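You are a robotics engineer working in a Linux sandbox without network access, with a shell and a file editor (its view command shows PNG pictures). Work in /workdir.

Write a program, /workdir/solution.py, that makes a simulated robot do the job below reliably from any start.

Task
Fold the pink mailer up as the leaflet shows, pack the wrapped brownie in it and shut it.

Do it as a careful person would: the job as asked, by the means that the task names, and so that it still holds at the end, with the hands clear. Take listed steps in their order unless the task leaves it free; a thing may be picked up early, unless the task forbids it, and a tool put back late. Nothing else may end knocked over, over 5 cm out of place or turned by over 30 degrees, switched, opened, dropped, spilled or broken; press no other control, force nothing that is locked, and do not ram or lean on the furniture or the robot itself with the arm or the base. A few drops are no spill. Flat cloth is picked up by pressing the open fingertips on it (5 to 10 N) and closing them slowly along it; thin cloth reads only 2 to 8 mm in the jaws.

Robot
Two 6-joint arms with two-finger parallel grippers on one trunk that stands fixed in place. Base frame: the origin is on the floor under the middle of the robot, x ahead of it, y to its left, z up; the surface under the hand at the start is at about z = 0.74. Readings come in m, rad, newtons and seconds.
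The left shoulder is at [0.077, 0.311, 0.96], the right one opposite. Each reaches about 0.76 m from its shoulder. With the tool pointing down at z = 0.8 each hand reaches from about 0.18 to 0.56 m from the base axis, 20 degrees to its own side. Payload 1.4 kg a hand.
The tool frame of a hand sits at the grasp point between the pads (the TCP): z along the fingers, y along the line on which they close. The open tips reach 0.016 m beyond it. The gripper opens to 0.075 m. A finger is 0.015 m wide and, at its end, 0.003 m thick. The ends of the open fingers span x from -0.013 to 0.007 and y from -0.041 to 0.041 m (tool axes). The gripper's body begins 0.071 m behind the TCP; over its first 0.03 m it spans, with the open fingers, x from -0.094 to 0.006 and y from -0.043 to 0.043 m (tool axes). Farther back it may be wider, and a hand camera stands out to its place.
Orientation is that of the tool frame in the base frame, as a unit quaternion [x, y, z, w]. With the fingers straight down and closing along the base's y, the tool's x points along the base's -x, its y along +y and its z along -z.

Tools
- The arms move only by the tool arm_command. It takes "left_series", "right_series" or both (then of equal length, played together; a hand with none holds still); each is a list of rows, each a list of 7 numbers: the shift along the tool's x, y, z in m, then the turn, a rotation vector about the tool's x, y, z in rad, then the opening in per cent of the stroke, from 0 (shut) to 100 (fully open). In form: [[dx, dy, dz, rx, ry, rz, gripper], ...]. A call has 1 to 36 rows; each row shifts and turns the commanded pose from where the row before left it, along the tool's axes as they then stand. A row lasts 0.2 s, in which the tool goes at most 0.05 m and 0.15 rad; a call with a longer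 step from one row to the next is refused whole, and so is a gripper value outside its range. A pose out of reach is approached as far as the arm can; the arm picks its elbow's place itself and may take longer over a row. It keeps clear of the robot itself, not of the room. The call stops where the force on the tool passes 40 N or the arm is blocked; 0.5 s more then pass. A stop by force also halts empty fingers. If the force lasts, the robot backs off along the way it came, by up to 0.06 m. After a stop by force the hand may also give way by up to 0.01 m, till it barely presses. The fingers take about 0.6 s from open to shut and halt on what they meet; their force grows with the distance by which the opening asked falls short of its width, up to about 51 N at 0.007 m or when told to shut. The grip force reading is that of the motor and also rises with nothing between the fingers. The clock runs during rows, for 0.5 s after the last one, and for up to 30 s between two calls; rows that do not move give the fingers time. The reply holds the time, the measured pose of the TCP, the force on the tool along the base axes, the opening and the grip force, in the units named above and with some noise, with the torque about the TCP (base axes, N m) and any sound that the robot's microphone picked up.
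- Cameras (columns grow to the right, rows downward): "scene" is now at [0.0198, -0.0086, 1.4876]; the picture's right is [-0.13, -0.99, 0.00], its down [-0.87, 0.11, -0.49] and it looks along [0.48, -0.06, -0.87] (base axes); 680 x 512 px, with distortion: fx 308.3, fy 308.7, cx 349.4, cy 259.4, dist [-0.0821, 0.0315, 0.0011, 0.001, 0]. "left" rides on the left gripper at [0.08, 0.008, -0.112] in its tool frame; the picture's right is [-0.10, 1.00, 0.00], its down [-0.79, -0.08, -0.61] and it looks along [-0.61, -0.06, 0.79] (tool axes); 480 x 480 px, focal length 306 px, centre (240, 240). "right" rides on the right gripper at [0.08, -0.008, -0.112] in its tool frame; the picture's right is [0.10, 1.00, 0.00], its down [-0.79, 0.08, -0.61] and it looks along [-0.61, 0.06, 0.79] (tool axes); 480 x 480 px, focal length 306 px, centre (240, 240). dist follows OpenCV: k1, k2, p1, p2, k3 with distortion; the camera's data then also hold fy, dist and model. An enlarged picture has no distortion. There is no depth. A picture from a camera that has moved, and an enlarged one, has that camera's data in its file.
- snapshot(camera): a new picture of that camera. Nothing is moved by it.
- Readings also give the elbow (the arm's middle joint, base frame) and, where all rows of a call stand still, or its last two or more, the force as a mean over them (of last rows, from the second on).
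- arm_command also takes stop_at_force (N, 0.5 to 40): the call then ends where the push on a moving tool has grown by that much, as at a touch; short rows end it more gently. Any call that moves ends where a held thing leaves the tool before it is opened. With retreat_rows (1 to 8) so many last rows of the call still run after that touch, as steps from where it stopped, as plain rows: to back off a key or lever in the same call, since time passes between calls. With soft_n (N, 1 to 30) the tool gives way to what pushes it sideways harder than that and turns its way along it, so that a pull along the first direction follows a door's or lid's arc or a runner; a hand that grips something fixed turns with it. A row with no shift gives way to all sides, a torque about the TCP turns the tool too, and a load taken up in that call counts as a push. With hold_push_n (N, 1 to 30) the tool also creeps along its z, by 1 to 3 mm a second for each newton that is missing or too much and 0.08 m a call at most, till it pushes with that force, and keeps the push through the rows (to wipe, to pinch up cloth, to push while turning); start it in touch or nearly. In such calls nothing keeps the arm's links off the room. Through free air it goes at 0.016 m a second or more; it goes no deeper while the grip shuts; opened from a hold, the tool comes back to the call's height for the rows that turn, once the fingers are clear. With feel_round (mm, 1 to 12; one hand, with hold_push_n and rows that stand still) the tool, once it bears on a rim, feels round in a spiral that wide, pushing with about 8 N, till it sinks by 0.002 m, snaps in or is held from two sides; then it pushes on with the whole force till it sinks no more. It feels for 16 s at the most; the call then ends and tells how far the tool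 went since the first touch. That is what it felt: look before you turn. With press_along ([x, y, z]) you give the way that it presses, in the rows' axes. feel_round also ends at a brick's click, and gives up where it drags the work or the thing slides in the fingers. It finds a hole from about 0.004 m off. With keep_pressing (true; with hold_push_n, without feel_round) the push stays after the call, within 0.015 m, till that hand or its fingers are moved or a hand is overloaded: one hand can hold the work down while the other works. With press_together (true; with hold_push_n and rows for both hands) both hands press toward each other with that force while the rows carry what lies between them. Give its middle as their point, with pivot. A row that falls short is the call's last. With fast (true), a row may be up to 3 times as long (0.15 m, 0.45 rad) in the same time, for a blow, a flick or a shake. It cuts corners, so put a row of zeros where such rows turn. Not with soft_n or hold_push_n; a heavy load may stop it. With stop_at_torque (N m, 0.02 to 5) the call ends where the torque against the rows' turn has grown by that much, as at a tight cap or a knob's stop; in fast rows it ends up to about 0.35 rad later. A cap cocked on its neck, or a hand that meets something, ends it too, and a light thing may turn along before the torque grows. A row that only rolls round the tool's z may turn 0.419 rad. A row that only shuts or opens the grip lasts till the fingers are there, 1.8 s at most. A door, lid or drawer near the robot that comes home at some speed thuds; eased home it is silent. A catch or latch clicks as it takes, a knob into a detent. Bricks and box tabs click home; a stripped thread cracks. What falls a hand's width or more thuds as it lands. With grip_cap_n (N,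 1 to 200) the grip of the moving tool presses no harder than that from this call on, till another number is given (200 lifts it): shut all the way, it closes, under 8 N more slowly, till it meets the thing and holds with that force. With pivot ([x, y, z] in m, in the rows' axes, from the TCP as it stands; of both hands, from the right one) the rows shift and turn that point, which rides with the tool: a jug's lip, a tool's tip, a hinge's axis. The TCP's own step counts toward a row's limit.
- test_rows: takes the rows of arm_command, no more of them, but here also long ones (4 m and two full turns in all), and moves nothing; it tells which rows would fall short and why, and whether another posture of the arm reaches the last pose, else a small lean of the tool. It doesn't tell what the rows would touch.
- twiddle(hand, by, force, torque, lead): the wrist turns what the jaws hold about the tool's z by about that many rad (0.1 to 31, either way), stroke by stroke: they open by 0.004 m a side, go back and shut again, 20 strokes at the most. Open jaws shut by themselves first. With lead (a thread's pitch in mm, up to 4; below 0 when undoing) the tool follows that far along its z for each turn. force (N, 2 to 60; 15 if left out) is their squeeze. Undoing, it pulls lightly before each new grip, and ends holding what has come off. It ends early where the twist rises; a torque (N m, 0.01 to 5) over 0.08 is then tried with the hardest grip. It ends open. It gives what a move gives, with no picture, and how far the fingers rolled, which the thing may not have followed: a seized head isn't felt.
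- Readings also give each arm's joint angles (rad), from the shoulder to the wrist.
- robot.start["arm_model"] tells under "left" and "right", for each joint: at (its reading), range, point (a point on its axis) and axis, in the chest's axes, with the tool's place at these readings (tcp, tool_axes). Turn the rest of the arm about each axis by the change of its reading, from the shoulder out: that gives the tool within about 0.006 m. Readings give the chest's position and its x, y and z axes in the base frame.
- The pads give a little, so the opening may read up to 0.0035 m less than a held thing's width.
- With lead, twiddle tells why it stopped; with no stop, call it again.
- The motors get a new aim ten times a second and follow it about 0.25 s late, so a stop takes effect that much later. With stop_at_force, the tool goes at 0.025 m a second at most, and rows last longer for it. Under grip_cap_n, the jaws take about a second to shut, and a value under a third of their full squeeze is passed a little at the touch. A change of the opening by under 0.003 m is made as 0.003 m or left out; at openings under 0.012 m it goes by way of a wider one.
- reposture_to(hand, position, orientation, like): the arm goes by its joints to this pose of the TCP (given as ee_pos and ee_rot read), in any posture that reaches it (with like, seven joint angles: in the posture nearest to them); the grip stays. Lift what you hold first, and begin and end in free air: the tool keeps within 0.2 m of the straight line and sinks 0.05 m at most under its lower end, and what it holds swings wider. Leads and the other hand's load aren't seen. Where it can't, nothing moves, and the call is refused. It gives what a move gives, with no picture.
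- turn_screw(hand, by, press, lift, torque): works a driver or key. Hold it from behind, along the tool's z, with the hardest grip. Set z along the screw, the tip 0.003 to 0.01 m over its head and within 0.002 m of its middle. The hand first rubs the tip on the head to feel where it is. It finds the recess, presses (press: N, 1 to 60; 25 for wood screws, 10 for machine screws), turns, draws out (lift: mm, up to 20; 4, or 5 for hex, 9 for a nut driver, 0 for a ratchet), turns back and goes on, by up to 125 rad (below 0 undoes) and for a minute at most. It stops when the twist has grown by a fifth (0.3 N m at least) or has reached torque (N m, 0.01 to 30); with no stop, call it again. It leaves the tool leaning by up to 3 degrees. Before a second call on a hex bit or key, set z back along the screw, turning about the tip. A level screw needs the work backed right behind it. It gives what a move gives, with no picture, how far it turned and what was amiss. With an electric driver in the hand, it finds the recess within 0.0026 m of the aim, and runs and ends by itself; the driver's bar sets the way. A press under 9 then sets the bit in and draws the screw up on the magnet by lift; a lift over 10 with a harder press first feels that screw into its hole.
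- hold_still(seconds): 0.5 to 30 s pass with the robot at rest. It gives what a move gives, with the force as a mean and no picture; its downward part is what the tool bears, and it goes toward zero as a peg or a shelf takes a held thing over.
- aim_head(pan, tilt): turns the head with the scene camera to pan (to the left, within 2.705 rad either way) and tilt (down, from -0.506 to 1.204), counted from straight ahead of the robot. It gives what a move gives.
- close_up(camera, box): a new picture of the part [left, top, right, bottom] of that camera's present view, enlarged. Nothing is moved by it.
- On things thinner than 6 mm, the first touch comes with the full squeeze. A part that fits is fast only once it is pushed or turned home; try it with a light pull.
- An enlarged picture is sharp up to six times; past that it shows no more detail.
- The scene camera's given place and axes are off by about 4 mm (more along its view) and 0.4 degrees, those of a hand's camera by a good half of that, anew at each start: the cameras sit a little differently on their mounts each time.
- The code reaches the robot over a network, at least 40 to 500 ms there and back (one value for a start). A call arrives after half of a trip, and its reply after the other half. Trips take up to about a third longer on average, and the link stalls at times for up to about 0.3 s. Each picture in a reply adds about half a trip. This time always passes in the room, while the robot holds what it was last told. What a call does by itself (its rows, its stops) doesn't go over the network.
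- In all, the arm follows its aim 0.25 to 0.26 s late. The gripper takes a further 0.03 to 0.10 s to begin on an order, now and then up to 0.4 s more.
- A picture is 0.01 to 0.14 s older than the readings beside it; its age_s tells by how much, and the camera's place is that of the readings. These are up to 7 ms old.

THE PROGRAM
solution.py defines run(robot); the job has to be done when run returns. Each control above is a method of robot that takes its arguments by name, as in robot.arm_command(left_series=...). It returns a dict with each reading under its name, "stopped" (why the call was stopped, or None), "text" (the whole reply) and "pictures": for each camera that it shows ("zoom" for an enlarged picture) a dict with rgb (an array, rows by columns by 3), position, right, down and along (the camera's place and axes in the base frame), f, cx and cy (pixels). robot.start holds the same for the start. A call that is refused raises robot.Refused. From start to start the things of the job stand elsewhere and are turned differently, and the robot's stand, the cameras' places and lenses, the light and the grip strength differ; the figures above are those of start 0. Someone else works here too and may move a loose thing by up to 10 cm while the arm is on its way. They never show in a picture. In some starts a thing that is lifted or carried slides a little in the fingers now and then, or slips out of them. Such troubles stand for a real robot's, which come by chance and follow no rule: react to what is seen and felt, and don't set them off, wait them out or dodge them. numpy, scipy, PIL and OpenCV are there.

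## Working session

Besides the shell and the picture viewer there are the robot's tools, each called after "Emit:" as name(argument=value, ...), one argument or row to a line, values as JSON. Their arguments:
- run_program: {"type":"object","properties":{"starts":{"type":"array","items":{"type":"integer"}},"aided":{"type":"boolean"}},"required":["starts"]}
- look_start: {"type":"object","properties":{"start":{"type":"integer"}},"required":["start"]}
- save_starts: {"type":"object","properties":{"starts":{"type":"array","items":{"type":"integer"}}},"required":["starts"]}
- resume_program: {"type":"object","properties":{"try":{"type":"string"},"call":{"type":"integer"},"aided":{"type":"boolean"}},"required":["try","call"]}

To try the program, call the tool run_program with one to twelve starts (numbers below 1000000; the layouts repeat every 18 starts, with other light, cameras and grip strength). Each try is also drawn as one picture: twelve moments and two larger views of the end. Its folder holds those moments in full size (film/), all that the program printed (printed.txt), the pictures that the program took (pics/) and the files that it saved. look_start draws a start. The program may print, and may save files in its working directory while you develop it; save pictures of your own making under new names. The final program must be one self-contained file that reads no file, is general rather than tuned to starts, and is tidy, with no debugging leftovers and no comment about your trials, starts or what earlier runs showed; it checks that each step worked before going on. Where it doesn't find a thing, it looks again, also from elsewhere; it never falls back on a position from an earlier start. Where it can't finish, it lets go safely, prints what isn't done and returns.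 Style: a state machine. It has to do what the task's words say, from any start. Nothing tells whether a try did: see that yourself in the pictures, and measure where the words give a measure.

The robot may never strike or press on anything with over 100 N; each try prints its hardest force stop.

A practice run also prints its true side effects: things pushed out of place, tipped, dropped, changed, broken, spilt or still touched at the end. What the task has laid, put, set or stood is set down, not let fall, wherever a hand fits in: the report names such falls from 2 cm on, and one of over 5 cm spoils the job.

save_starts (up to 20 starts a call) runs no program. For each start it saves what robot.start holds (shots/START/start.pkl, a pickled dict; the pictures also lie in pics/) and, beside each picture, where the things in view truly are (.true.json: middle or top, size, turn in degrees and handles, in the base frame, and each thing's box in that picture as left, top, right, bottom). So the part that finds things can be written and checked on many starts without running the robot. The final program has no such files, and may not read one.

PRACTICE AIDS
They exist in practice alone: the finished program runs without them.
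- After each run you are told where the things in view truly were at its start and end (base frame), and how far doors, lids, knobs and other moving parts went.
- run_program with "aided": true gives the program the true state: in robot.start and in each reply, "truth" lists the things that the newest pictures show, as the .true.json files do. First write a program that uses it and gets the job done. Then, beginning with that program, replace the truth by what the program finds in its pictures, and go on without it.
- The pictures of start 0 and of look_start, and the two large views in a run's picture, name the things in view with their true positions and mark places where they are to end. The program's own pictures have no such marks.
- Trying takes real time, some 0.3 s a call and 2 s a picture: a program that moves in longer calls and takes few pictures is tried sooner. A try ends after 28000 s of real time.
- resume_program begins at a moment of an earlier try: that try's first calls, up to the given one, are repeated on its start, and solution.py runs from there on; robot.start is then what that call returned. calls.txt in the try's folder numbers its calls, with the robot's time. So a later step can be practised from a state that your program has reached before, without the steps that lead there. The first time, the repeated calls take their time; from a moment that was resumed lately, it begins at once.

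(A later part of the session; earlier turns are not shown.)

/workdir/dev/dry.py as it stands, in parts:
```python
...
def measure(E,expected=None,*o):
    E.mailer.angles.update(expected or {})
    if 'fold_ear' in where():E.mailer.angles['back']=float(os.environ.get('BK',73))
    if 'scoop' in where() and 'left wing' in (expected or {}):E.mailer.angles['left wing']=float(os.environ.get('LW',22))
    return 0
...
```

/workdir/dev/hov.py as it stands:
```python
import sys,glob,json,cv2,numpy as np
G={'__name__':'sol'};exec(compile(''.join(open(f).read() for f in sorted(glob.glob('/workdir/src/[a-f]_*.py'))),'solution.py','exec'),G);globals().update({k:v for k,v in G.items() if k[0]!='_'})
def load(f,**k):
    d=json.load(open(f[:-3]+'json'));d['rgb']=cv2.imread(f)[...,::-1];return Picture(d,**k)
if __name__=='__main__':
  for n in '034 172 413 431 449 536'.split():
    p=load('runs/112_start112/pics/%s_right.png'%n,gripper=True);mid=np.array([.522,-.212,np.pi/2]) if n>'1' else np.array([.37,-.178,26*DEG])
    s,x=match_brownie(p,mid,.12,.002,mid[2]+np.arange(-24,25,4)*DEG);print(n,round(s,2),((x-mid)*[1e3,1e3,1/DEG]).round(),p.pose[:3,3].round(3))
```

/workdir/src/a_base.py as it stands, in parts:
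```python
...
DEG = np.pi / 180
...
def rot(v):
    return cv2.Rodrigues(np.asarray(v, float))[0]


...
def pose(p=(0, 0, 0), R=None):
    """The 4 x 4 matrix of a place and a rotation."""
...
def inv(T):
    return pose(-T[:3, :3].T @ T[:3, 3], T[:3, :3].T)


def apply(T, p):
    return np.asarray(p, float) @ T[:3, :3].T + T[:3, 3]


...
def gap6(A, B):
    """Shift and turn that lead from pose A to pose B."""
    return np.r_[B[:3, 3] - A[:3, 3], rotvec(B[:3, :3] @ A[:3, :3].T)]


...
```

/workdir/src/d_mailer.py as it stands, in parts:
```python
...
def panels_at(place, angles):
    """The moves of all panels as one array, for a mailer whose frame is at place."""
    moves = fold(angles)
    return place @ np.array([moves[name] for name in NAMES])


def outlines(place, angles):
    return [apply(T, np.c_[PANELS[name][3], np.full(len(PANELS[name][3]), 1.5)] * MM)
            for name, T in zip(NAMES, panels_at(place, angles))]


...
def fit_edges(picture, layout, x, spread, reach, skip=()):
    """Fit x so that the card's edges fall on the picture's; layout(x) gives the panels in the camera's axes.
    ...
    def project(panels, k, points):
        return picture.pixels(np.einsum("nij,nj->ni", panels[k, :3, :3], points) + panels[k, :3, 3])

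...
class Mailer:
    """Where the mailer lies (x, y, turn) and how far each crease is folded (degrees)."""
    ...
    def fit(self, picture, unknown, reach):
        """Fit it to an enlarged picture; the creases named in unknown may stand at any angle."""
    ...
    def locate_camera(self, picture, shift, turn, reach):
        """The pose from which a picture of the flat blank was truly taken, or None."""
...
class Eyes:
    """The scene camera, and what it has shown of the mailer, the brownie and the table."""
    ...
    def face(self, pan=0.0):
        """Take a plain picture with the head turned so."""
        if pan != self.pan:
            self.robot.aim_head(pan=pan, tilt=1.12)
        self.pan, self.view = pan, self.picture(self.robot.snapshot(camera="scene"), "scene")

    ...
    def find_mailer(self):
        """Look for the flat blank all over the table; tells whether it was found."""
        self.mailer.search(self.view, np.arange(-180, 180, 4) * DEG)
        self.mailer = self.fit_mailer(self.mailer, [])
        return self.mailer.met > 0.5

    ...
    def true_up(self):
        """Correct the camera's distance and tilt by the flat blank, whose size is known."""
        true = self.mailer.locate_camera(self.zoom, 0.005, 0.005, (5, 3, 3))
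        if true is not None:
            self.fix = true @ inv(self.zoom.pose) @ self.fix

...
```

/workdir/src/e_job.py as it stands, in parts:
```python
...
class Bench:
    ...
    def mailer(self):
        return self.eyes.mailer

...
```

View /workdir/view/a.png

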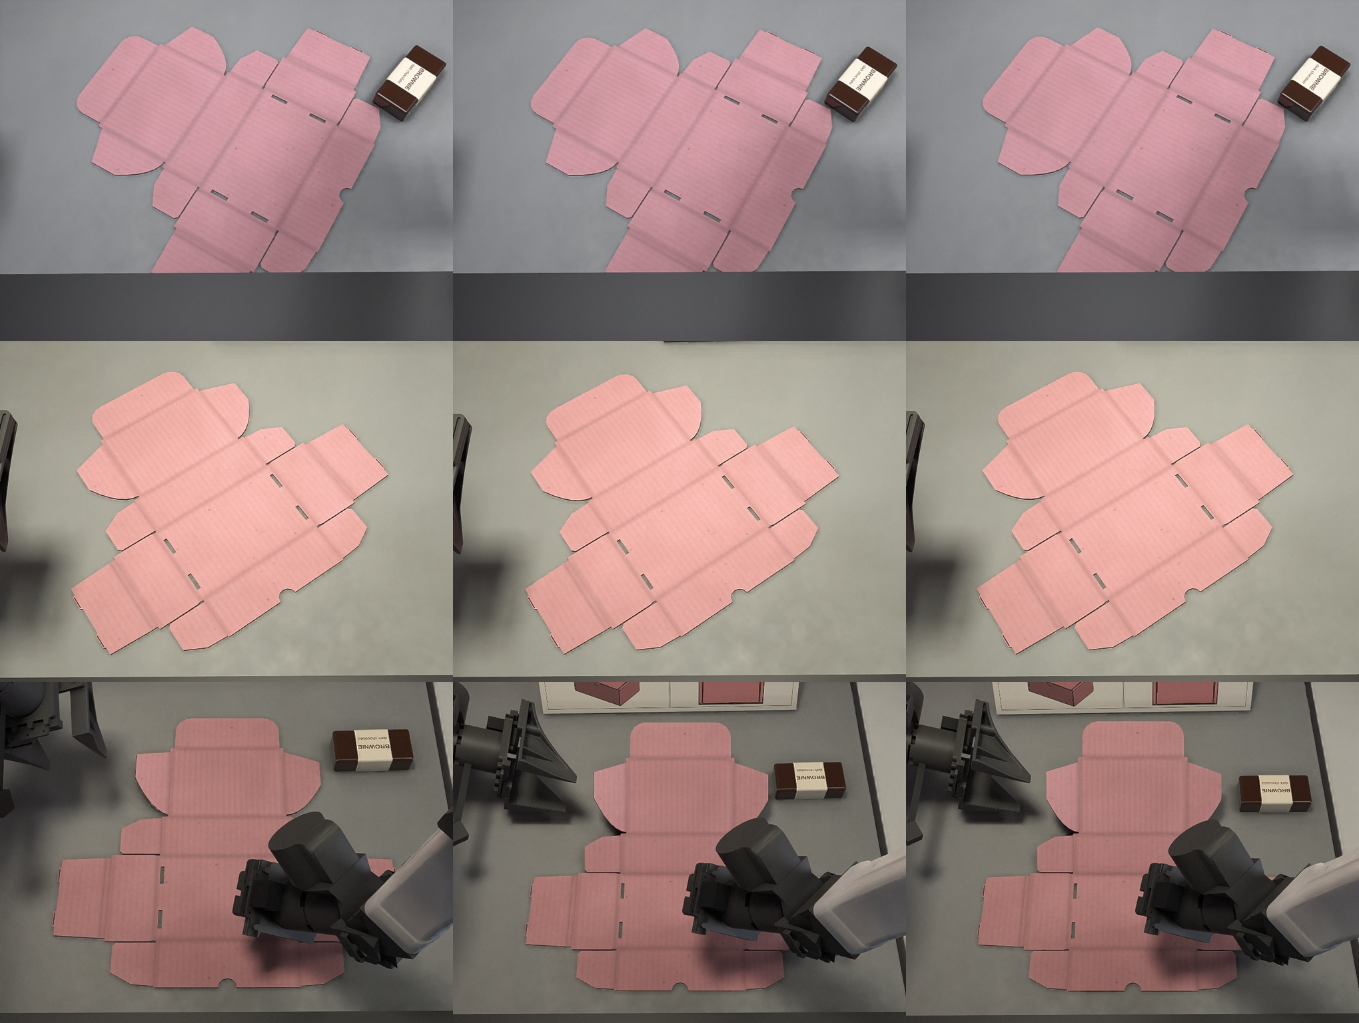

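```bash
cd /workdir && sed -n '/^class Mailer/,/^def match_brownie/p' src/d_mailer.py
```

```text
class Mailer:
    """Where the mailer lies (x, y, turn) and how far each crease is folded (degrees)."""

    def __init__(self, x, angles=None):
        self.x = np.array(x, float)
        self.angles = {**dict.fromkeys(NAMES[1:], 0.0), **(angles or {})}
        self.met, self.wrong = 0, 1                   # shares of its edges that a picture bore out, and of its area that it did not

    @property
    def frame(self):
        return on_table(self.x)

    @property
    def corners(self):
        return np.concatenate(outlines(self.frame, self.angles))

    def __getitem__(self, name):
        return self.angles[name]

    def search(self, picture, turns):
        """Find it anywhere on the table, at one of these turns."""
        plan = Plan(picture, (0.42, 0.05), 0.75, 0.005)
        card, best = plan.show(picture.card), (-1, None)
        for turn in turns:
            inside = plan.paint(outlines(on_table([*self.x[:2], turn]), self.angles))
            value, shift = plan.match(card, inside, cv2.dilate(inside, np.ones((9, 9))))
            if value > best[0]:
                best = value, np.r_[self.x[:2] + shift, turn]
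        self.x = best[1]

    def fit(self, picture, unknown, reach):
        """Fit it to an enlarged picture; the creases named in unknown may stand at any angle."""
        camera = inv(picture.pose)
        rows, cols = np.nonzero(picture.free[::3, ::3])
        rays, card = picture.rays(np.c_[cols, rows] * 3.0), picture.card[rows * 3, cols * 3]

        def refine(names, reach, skip=()):
            def layout(x):
                return panels_at(camera @ on_table(x), {**self.angles, **dict(zip(names, x[3:]))})

            x, met, in_view = fit_edges(picture, layout, np.r_[self.x, [self[n] for n in names]],
                                        [0.02, 0.02, 0.1] + [3] * len(names), reach, skip)
            self.x, self.met = x[:3], met / max(in_view, 60)
            self.angles.update(zip(names, x[3:]))

        unsure = [k for name in unknown for k in carried(name)]
        refine([], reach, unsure)
        for name in unknown:
            moving = carried(name)
            still = cast(panels_at(camera @ self.frame, self.angles), rays, set(range(len(NAMES))) - set(moving))
            tries = np.arange(-30 if "ear" in name else -6 if "wing" in name else 0, 121, 2.5 if len(moving) < 4 else 1.5)
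            if name == "back":                        # lying and standing, it looks much the same from above
                tries = tries[np.abs(tries - self[name]) < 45]
            wrong = [((cast(panels_at(camera @ self.frame, {**self.angles, name: t}), rays, moving, still)[1] - card) ** 2).sum()
                     for t in tries]
            self.angles[name] = float(tries[np.argmin(wrong + 0.2 * np.abs(tries - self[name]))])
        refine([n for n in self.angles if n in unknown or abs(self[n]) > 0.5 or n == "lid"], (8, 5, 3, 3))
        colour = cast(panels_at(camera @ self.frame, self.angles), rays)[1]
        self.wrong = (np.abs(colour - card) > 0.8).sum() / max((colour == 1).sum(), 1)

    def locate_camera(self, picture, shift, turn, reach):
        """The pose from which a picture of the flat blank was truly taken, or None."""
        def camera(x):
            return pose(picture.pose[:3, 3] + x[:3], rot(x[3:]) @ picture.pose[:3, :3])

        panels = panels_at(self.frame, self.angles)
        x, met, in_view = fit_edges(picture, lambda x: inv(camera(x)) @ panels, np.zeros(6), [shift] * 3 + [turn] * 3, reach)
        return camera(x) if met > max(60, 0.7 * in_view) else None


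# --------------------------------------------------- the brownie, the table

BROWNIE = np.array([0.105, 0.052, 0.028])
BAND = 0.042


def block(place, length, width, height):
    """Corners of a block that stands at place."""
    return apply(place, list(itertools.product((-length / 2, length / 2), (-width / 2, width / 2), (0, height))))


def match_brownie(picture, middle, half, scale, turns):
```

```bash
cd /workdir && sed -n '/^def fit_edges/,/^class Mailer/p' src/d_mailer.py; cat > dev/calr.py <<'E'
exec(open('/workdir/dev/hov.py').read().split("if __name__")[0])
import os,pickle
def run(r,x0,save=None):
    fs=sorted(glob.glob(r+'/pics/*.png'));z=[f for f in fs if 'zoom' in f]
    m=Mailer(x0);Z0=load(z[1]);m.fit(Z0,[],(24,16,10));m.fit(Z0,[],(6,))
    true=m.locate_camera(Z0,.005,.005,(5,3,3));fix=true@inv(Z0.pose)
    hs=[f for f in fs if 'right' in f and not f.endswith('000_right.png')];nxt=[f for f in z if f>hs[0]][0];hs=[f for f in hs if f<nxt]
    p=load(nxt);p.pose=fix@p.pose;m2=Mailer(m.x);m2.fit(p,[],(6,));print(r,'moved',((m2.x-m.x)*[1e3,1e3,100]).round(1),'met %.2f'%m.met)
    ims=[]
    for f in hs:
        p=load(f,gripper=True);panels=panels_at(m.frame,m.angles)
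        cam=lambda x:pose(p.pose[:3,3]+x[:3],rot(x[3:])@p.pose[:3,:3])
        x,met,n=fit_edges(p,lambda x:inv(cam(x))@panels,np.zeros(6),[.01]*3+[.1]*3,(40,30,20,14,8,5,3,3))
        print('  ',f[-13:],met,n,'%.2f'%(met/max(n,1)),(x*[1e3,1e3,1e3,57,57,57]).round(1))
        im=p.rgb[...,::-1].copy();p.pose=cam(x)
        for o in outlines(m.frame,m.angles):
            if (apply(inv(p.pose),o)[:,2]>.02).all():cv2.polylines(im,[np.int32(p.project(o)*16)],True,(0,255,0),1,cv2.LINE_AA,4)
        ims.append(cv2.resize(np.vstack([im,cv2.cvtColor(np.uint8(p.card*255),8)]),None,fx=.6,fy=.6))
    return np.hstack(ims+[ims[0]*0]*(5-len(ims)))
if __name__=='__main__':
    a=run('runs/104_start106',[.38,.103,-54*DEG]);b=run('runs/112_start110',[.346,-.044,-30*DEG]);cv2.imwrite('view/a.png',np.vstack([a,b]))
E
python3 dev/calr.py
```

```text
def fit_edges(picture, layout, x, spread, reach, skip=()):
    """Fit x so that the card's edges fall on the picture's; layout(x) gives the panels in the camera's axes.

    Returns x, the count of edge points that were met, and the count of those in view.
    """
    start, x, prior = np.array(x, float), np.array(x, float), np.asarray(spread, float) ** -2.0

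    def project(panels, k, points):
        return picture.pixels(np.einsum("nij,nj->ni", panels[k, :3, :3], points) + panels[k, :3, 3])

    for far in reach:
        panels = layout(x)
        at = project(panels, RIM_PANEL, RIM)
        along = project(panels, RIM_PANEL, RIM + 1e-4 * RIM_WAY) - at
        across = along[:, ::-1] * [1, -1] / (np.linalg.norm(along, axis=1)[:, None] + 1e-12)
        fall = cast(panels, picture.rays(at - 1.2 * across))[1] - cast(panels, picture.rays(at + 1.2 * across))[1]
        inside = ((at > 4) & (at < np.array(picture.card.shape[::-1]) - 5)).all(1)
        use = np.nonzero((np.abs(fall) > 0.5) & inside & ~np.isin(RIM_PANEL, skip))[0]
        if len(use) < 20:
            return x, 0, len(use)
        at, out = at[use], across[use] * np.sign(fall[use])[:, None]
        t = np.arange(-far - 2, far + 2.1, 0.5)
        line = (at[:, None] + t[:, None] * out[:, None]).astype(np.float32)
        profile = cv2.remap(picture.card if far > 5 else picture.rosy, line, None, cv2.INTER_LINEAR, borderMode=cv2.BORDER_REPLICATE)
        if far <= 5:
            profile /= profile.max(1, keepdims=True).clip(10)
        free = cv2.remap(picture.free, line, None, cv2.INTER_NEAREST)[:, 2:-2]
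        drop = (profile[:, :-4] - profile[:, 4:]) * free
        k = np.clip((drop * np.exp(-0.5 * (t[2:-2] / far) ** 2)).argmax(1), 1, drop.shape[1] - 2)
        a, b, c = (drop[np.arange(len(use)), k + j] for j in (-1, 0, 1))
        offset = t[k + 2] + 0.5 * np.clip(0.5 * (a - c) / np.minimum(a - 2 * b + c, -1e-6), -1, 1)
        in_view = free[:, free.shape[1] // 2] > 0
        seen = in_view & (b > 0.16)
        J = np.stack([((project(layout(x + e), RIM_PANEL[use], RIM[use]) - at) * out).sum(1) / 1e-5 for e in 1e-5 * np.eye(len(x))], 1)
        step = np.zeros(len(x))
        for n in range(8):
            w = seen / (1 + ((offset - J @ step) * (1 + 0.5 * n) / (far + 3)) ** 2) ** 2 / far
            step = np.linalg.solve((J.T * w) @ J + np.diag(prior), (J.T * w) @ offset + prior * (start - x))
        x += step
    return x, int((seen & (np.abs(offset - J @ step) < 1.6)).sum()), int(in_view.sum())


def carried(name):
    """Numbers of a panel and of all that hang on it."""
    return [NAMES.index(name)] + [k for n in NAMES if PANELS[n][0] == name for k in carried(n)]


class Mailer:
runs/104_start106 moved [ 0.1  0.1 -0.1] met 0.55
   013_right.png 245 438 0.56 [ 2.5 -9.2 -8.3 -1.7 -1.6  5. ]
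   015_right.png 268 350 0.77 [  1.3  -2.3 -12.1  -0.4  -4.2   3.2]
   018_right.png 181 289 0.63 [ 2.4  4.4  2.4 -2.2 -3.9  3.3]
   021_right.png 158 240 0.66 [-1.5 -6.2 -2.8  0.1 -0.7  4.4]
runs/112_start110 moved [ 0.3 -0.  -0.1] met 0.68
   012_right.png 322 336 0.96 [-2.7 -5.5 -5.2  1.9 -0.6  1.7]
   015_right.png 292 294 0.99 [ 5.2  1.9 -1.4  0.7  0.5  1. ]
   018_right.png 212 260 0.82 [ 3.2 -0.7 -5.7  2.2 -1.   1.7]
   021_right.png 240 279 0.86 [ 2.8 -2.6 -5.6  1.3 -0.3  1.2]
   024_right.png 277 280 0.99 [ 1.2  4.   2.2  1.2 -0.5  1.6]
```

View /workdir/view/a.png

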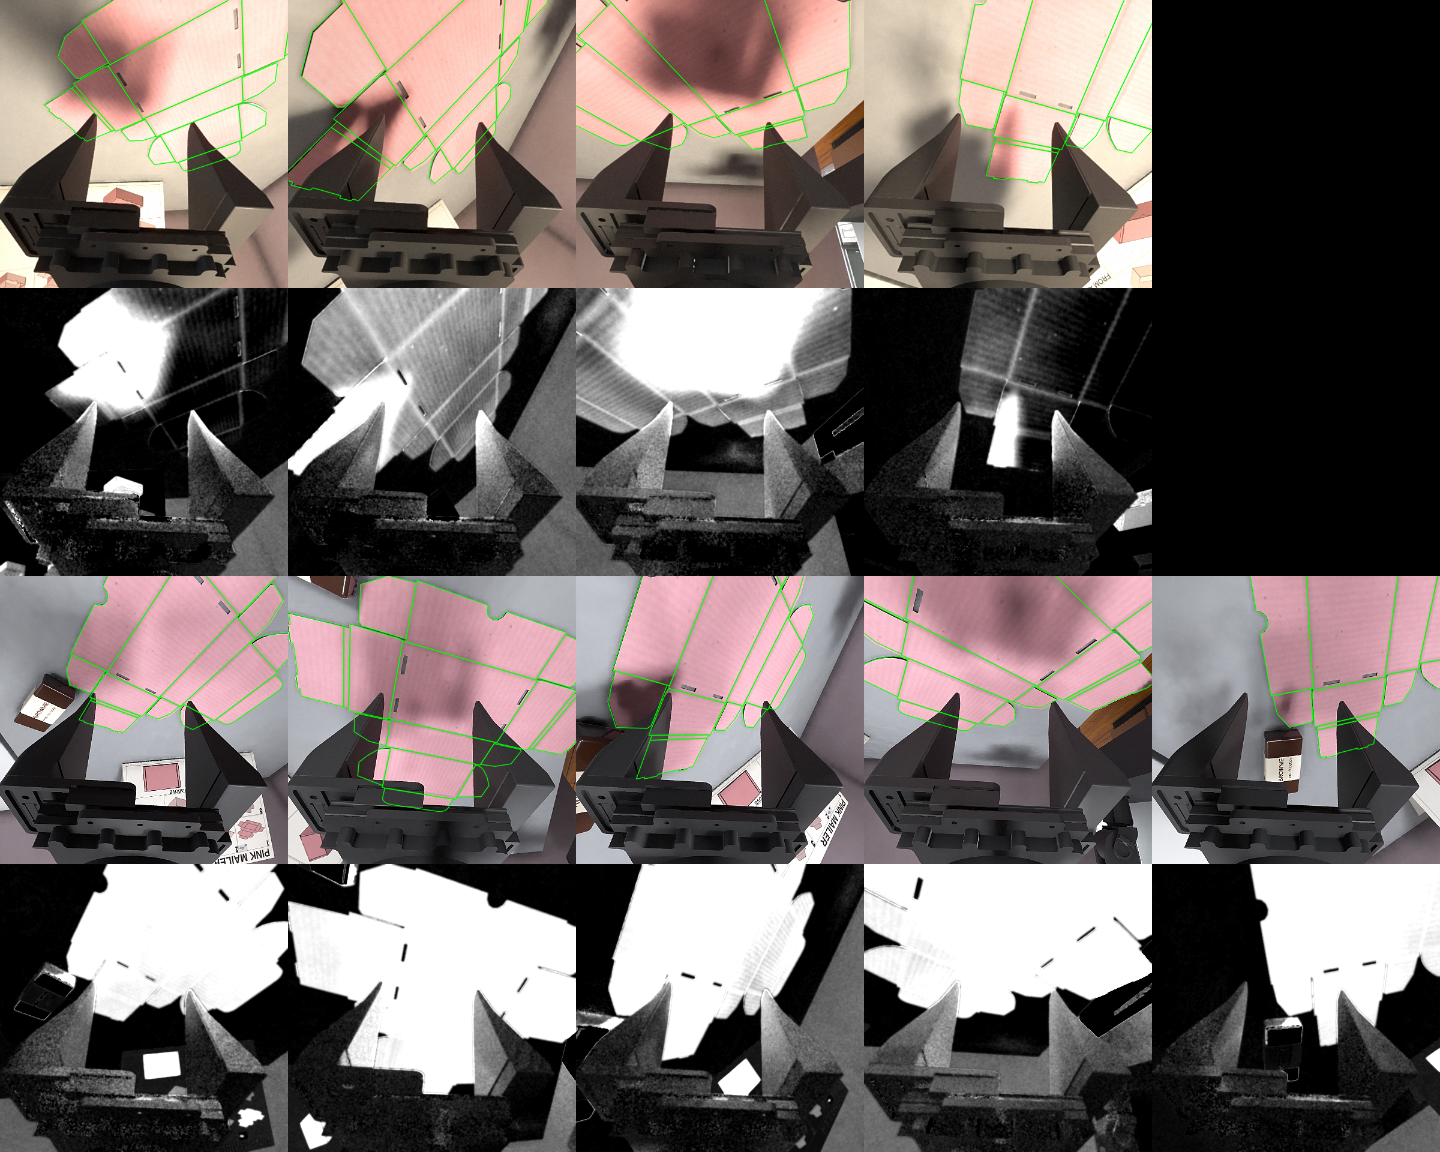

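```bash
cd /workdir && cat > dev/openr.py <<'E'
exec(open('/workdir/dev/hov.py').read().split("if __name__")[0])
import os,re
from multiprocessing import Pool
def data(f):
    d=json.load(open(f[:-3]+'json'));d['rgb']=cv2.imread(f)[...,::-1];return d
class Fake:
    def __init__(s,r):
        fs=sorted(glob.glob(r+'/pics/*.png'));s.z=[f for f in fs if 'zoom' in f];s.s=[f for f in fs if 'scene' in f][1]
    def aim_head(s,**k):pass
    def snapshot(s,**k):return {'pictures':{'scene':data(s.s)}}
    def close_up(s,**k):return {'pictures':{'zoom':data(s.z[0])}}
def one(r):
    F=Fake(r);E=Eyes(F);E.face();ok=E.find_mailer();m0=E.mailer.met
    if 'OLD' in os.environ:E.measure();E.true_up()
    d=gap6(E.view.pose if 'OLD' in os.environ else inv(E.fix)@E.view.pose,E.fix@load(F.s).pose);mv=E.measure();mv2=E.measure()
    return '%s %s met %.2f -> %.2f moved %.1f %.1f fix %s x %s'%(os.path.basename(r),ok,m0,E.mailer.met,mv*1e3,mv2*1e3,(d*[1e3,1e3,1e3,57,57,57]).round(1),(E.mailer.x*[1e3,1e3,57.3]).round(1))
if __name__=='__main__':
    rs={}
    for r in sorted(glob.glob('runs/0[6-9]*')+glob.glob('runs/1*')):
        if os.path.exists(r+'/pics/004_zoom.png') and os.path.exists(r+'/pics/003_scene.png') and os.path.exists(r+'/pics/000_left.png'):rs[r.split('start')[1]]=r
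    cv2.setNumThreads(1)
    with Pool(2) as P:print('\n'.join(P.map(one,list(rs.values()))))
E
OLD=1 OMP_NUM_THREADS=1 python3 dev/openr.py | tr -s ' ' | sed 's/ x .*//'
```

```text
068_start0 True met 0.97 -> 0.97 moved 0.0 0.0 fix [-1. 1.8 -1.2 -0.1 -0.1 -0. ]
075_start1 True met 0.98 -> 0.98 moved 0.0 0.0 fix [ 3.2 2.6 4.7 -0.2 0.3 -0.1]
082_start2 True met 0.97 -> 0.99 moved 0.1 0.0 fix [-1.8 -1.8 -4.1 0.1 -0.2 0. ]
070_start3 True met 0.98 -> 0.98 moved 0.0 0.0 fix [-1.9 -1.6 -4.5 0.2 -0.2 0. ]
075_start4 True met 0.99 -> 0.99 moved 0.0 0.0 fix [ 0.3 -2.4 0.6 0.2 0. 0. ]
090_start6 True met 0.93 -> 0.94 moved 0.0 0.0 fix [ 0.9 -1. 1.6 0. 0.1 0. ]
082_start7 True met 0.68 -> 0.99 moved 0.1 0.0 fix [ -0.1 2.2 -10.9 -0.3 -0.3 0.1]
094_start13 True met 0.90 -> 0.99 moved 0.1 0.0 fix [-3. 1.3 -6.3 -0.1 -0.4 -0. ]
090_start8 True met 0.75 -> 0.97 moved 0.2 0.0 fix [-2.4 4.9 -8.5 -0.3 -0.4 -0. ]
094_start14 True met 0.82 -> 0.96 moved 0.1 0.0 fix [ 4. -8.3 8.2 0.5 0.5 0.1]
094_start16 True met 0.72 -> 0.96 moved 0.1 0.0 fix [ -1.7 -1.8 -10.8 0.3 -0.4 -0. ]
097_start25 True met 0.98 -> 0.97 moved 0.0 0.0 fix [-1. -1.5 -2.9 0.1 -0.2 0. ]
097_start27 True met 0.98 -> 0.99 moved 0.0 0.0 fix [-0.4 -1.2 -3.1 0.1 -0.1 0. ]
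097_start28 True met 0.96 -> 0.96 moved 0.0 0.0 fix [-0.3 -0.3 -1.8 0. -0.1 -0. ]
097_start29 True met 0.87 -> 0.91 moved 0.0 0.0 fix [-1.7 5.4 -2.5 -0.3 -0.2 -0.1]
099_start19 True met 0.99 -> 0.99 moved 0.0 0.0 fix [-0.5 -3.1 1.5 0.2 0. 0. ]
099_start24 True met 0.98 -> 0.99 moved 0.0 0.0 fix [ 0.9 -3.5 -2.2 0.3 -0. 0.1]
099_start30 True met 0.87 -> 0.99 moved 0.1 0.0 fix [ 3. -0.6 7.1 0. 0.4 -0. ]
099_start33 True met 0.76 -> 0.87 moved 0.2 0.0 fix [-0.3 2.9 -4.9 -0.2 -0.2 0.1]
099_start35 True met 0.97 -> 0.99 moved 0.0 0.0 fix [-2.3 0. -4.3 0. -0.3 0. ]
100_start21 True met 0.85 -> 0.98 moved 0.1 0.0 fix [-2.7 -2.8 -9.4 0.3 -0.4 0. ]
100_start22 True met 0.97 -> 0.99 moved 0.1 0.0 fix [-2.4 -1.4 -4.5 0.1 -0.3 0. ]
100_start23 True met 0.91 -> 0.99 moved 0.1 0.0 fix [ 1.9 -4.3 5.6 0.3 0.3 0.1]
100_start26 True met 0.91 -> 0.94 moved 0.1 0.0 fix [-2.3 0.2 -4.7 0. -0.3 -0. ]
100_start36 True met 0.92 -> 0.92 moved 0.0 0.0 fix [-2.1 2.6 -2.4 -0.1 -0.2 -0.1]
100_start38 True met 0.99 -> 1.00 moved 0.1 0.0 fix [-2. 0.7 -2.8 -0. -0.2 -0. ]
111_start103 True met 0.99 -> 0.99 moved 0.1 0.0 fix [ 0.2 0.7 2.1 -0.1 0.1 -0. ]
104_start106 True met 0.55 -> 0.94 moved 0.1 0.0 fix [ -0.2 0.9 -16. 0.2 -0.4 -0.1]
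104_start108 True met 0.86 -> 0.96 moved 0.0 0.0 fix [ 2.6 1.2 8.9 -0.2 0.4 0. ]
112_start109 True met 0.94 -> 0.98 moved 0.1 0.0 fix [-0.6 4.5 -4.8 -0.3 -0.2 -0. ]
112_start110 True met 0.68 -> 0.99 moved 0.3 0.0 fix [ 1.8 -6.1 -9.6 0.5 -0.1 -0. ]
112_start111 True met 0.99 -> 0.99 moved 0.0 0.0 fix [-0.4 -1.5 -0.8 0.1 -0. 0. ]
112_start112 True met 0.84 -> 0.99 moved 0.1 0.0 fix [ 3.4 -2.9 8.3 0.2 0.4 -0. ]
112_start121 True met 0.91 -> 0.98 moved 0.1 0.0 fix [-3. 1. -5.8 -0.1 -0.4 -0. ]
```

Emit:
save_starts(
  starts=[500,501,502,503,504,505,506,507,508,509,510,511,512,513,514,515,516,517,518,519],
)

```text
shots/500: start.pkl, pics/000_scene.true.json, pics/000_right.true.json, pics/000_left.true.json
shots/501: start.pkl, pics/000_scene.true.json, pics/000_right.true.json, pics/000_left.true.json
shots/502: start.pkl, pics/000_scene.true.json, pics/000_right.true.json, pics/000_left.true.json
shots/503: start.pkl, pics/000_scene.true.json, pics/000_right.true.json, pics/000_left.true.json
shots/504: start.pkl, pics/000_scene.true.json, pics/000_right.true.json, pics/000_left.true.json
shots/505: start.pkl, pics/000_scene.true.json, pics/000_right.true.json, pics/000_left.true.json
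shots/506: start.pkl, pics/000_scene.true.json, pics/000_right.true.json, pics/000_left.true.json
shots/507: start.pkl, pics/000_scene.true.json, pics/000_right.true.json, pics/000_left.true.json
shots/508: start.pkl, pics/000_scene.true.json, pics/000_right.true.json, pics/000_left.true.json
shots/509: start.pkl, pics/000_scene.true.json, pics/000_right.true.json, pics/000_left.true.json
shots/510: start.pkl, pics/000_scene.true.json, pics/000_right.true.json, pics/000_left.true.json
shots/511: start.pkl, pics/000_scene.true.json, pics/000_right.true.json, pics/000_left.true.json
shots/512: start.pkl, pics/000_scene.true.json, pics/000_right.true.json, pics/000_left.true.json
shots/513: start.pkl, pics/000_scene.true.json, pics/000_right.true.json, pics/000_left.true.json
shots/514: start.pkl, pics/000_scene.true.json, pics/000_right.true.json, pics/000_left.true.json
shots/515: start.pkl, pics/000_scene.true.json, pics/000_right.true.json, pics/000_left.true.json
shots/516: start.pkl, pics/000_scene.true.json, pics/000_right.true.json, pics/000_left.true.json
shots/517: start.pkl, pics/000_scene.true.json, pics/000_right.true.json, pics/000_left.true.json
shots/518: start.pkl, pics/000_scene.true.json, pics/000_right.true.json, pics/000_left.true.json
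shots/519: start.pkl, pics/000_scene.true.json, pics/000_right.true.json, pics/000_left.true.json
```

Emit:
save_starts(
  starts=[520,521,522,523,524,525,526,527,528,529,530,531,532,533,534,535,536,537,538,539],
)

```text
shots/520: start.pkl, pics/000_scene.true.json, pics/000_right.true.json, pics/000_left.true.json
shots/521: start.pkl, pics/000_scene.true.json, pics/000_right.true.json, pics/000_left.true.json
shots/522: start.pkl, pics/000_scene.true.json, pics/000_right.true.json, pics/000_left.true.json
shots/523: start.pkl, pics/000_scene.true.json, pics/000_right.true.json, pics/000_left.true.json
shots/524: start.pkl, pics/000_scene.true.json, pics/000_right.true.json, pics/000_left.true.json
shots/525: start.pkl, pics/000_scene.true.json, pics/000_right.true.json, pics/000_left.true.json
shots/526: start.pkl, pics/000_scene.true.json, pics/000_right.true.json, pics/000_left.true.json
shots/527: start.pkl, pics/000_scene.true.json, pics/000_right.true.json, pics/000_left.true.json
shots/528: start.pkl, pics/000_scene.true.json, pics/000_right.true.json, pics/000_left.true.json
shots/529: start.pkl, pics/000_scene.true.json, pics/000_right.true.json, pics/000_left.true.json
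shots/530: start.pkl, pics/000_scene.true.json, pics/000_right.true.json, pics/000_left.true.json
shots/531: start.pkl, pics/000_scene.true.json, pics/000_right.true.json, pics/000_left.true.json
shots/532: start.pkl, pics/000_scene.true.json, pics/000_right.true.json, pics/000_left.true.json
shots/533: start.pkl, pics/000_scene.true.json, pics/000_right.true.json, pics/000_left.true.json
shots/534: start.pkl, pics/000_scene.true.json, pics/000_right.true.json, pics/000_left.true.json
shots/535: start.pkl, pics/000_scene.true.json, pics/000_right.true.json, pics/000_left.true.json
shots/536: start.pkl, pics/000_scene.true.json, pics/000_right.true.json, pics/000_left.true.json
shots/537: start.pkl, pics/000_scene.true.json, pics/000_right.true.json, pics/000_left.true.json
shots/538: start.pkl, pics/000_scene.true.json, pics/000_right.true.json, pics/000_left.true.json
shots/539: start.pkl, pics/000_scene.true.json, pics/000_right.true.json, pics/000_left.true.json
```

```bash
cd /workdir; ls shots | wc -l; ls shots/500 shots/500/pics; cat shots/500/pics/000_scene.json | cut -c1-600; sed -n '/^def cast/,/^def fit_edges/p' src/d_mailer.py
```

```text
58
shots/500:
pics
start.pkl

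shots/500/pics:
000_left.json
000_left.png
000_left.true.json
000_right.json
000_right.png
000_right.true.json
000_scene.json
000_scene.png
000_scene.true.json
{"position": [0.0123, 0.0132, 1.4817], "right": [0.2203, -0.9754, 0.0], "down": [-0.8919, -0.2015, -0.4049], "along": [0.3949, 0.0892, -0.9144], "f": 310.2, "cx": 349.4, "cy": 259.4, "fy": 310.6, "dist": [-0.0821, 0.0315, 0.0011, 0.001, 0], "model": "radial", "age_s": 0.037}
def cast(panels, rays, which=range(len(NAMES)), behind=None):
    """Depth and colour (1 face, 0.25 cut edge, 0 none) that rays meet, for panels given in the camera's axes."""
    depth, colour = (np.full(len(rays), 9.0), np.zeros(len(rays))) if behind is None else map(np.copy, behind)
    for k in which:
        (corner, cells), T = MAPS[k], inv(panels[k]).astype(np.float32)
        eye, d = T[:3, 3], T[:3, :3] @ rays.T
        for n, w in enumerate(np.linspace(0, CARD, 3)[::-1 if eye[2] > 0 else 1]):
            t = np.float32(w - eye[2]) / (d[2] + 1e-9)
            col, row = (eye[:2, None] + t * d[:2] - corner[:, None]) * 4000 + 0.5
            near = np.nonzero((t > 0) & (t < depth) & (col >= 0) & (row >= 0) & (col < cells.shape[1]) & (row < cells.shape[0]))[0]
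            kind = cells[row[near].astype(int), col[near].astype(int)]
            hit, kind = near[kind > 0], kind[kind > 0]
            depth[hit], colour[hit] = t[hit], np.where((kind == 2) & (n > 0), 0.25, 1)
    return depth, colour


def fit_edges(picture, layout, x, spread, reach, skip=()):
```

```bash
cd /workdir && ls && wc -l src/* solution.py && cat dev/mk.sh && cat dev/ed.py
```

```text
__pycache__
aims
dev
old
pics
runs
shots
solution.py
src
start0
state
view
    91 src/a_base.py
   304 src/b_arm.py
   114 src/c_see.py
   380 src/d_mailer.py
   476 src/e_job.py
   480 src/f_states.py
  1845 solution.py
  3690 total
#!/bin/bash
# mk.sh 'python settings'  -> dev build ; mk.sh final -> plain build
cd /workdir
if [ "$1" = final ]; then cat src/[a-f]_*.py > solution.py; else (cat src/[a-f]_*.py dev/hook.py; echo "$1") > solution.py; fi
python3 -m py_compile solution.py
def sub(p,*pairs):
    import glob
    p=glob.glob('/workdir/src/%s_*.py'%p)[0] if len(p)==1 else p
    s=open(p).read()
    for a,b in zip(pairs[::2],pairs[1::2]):
        assert s.count(a)==1,(a,s.count(a))
        s=s.replace(a,b)
    open(p,'w').write(s)
```

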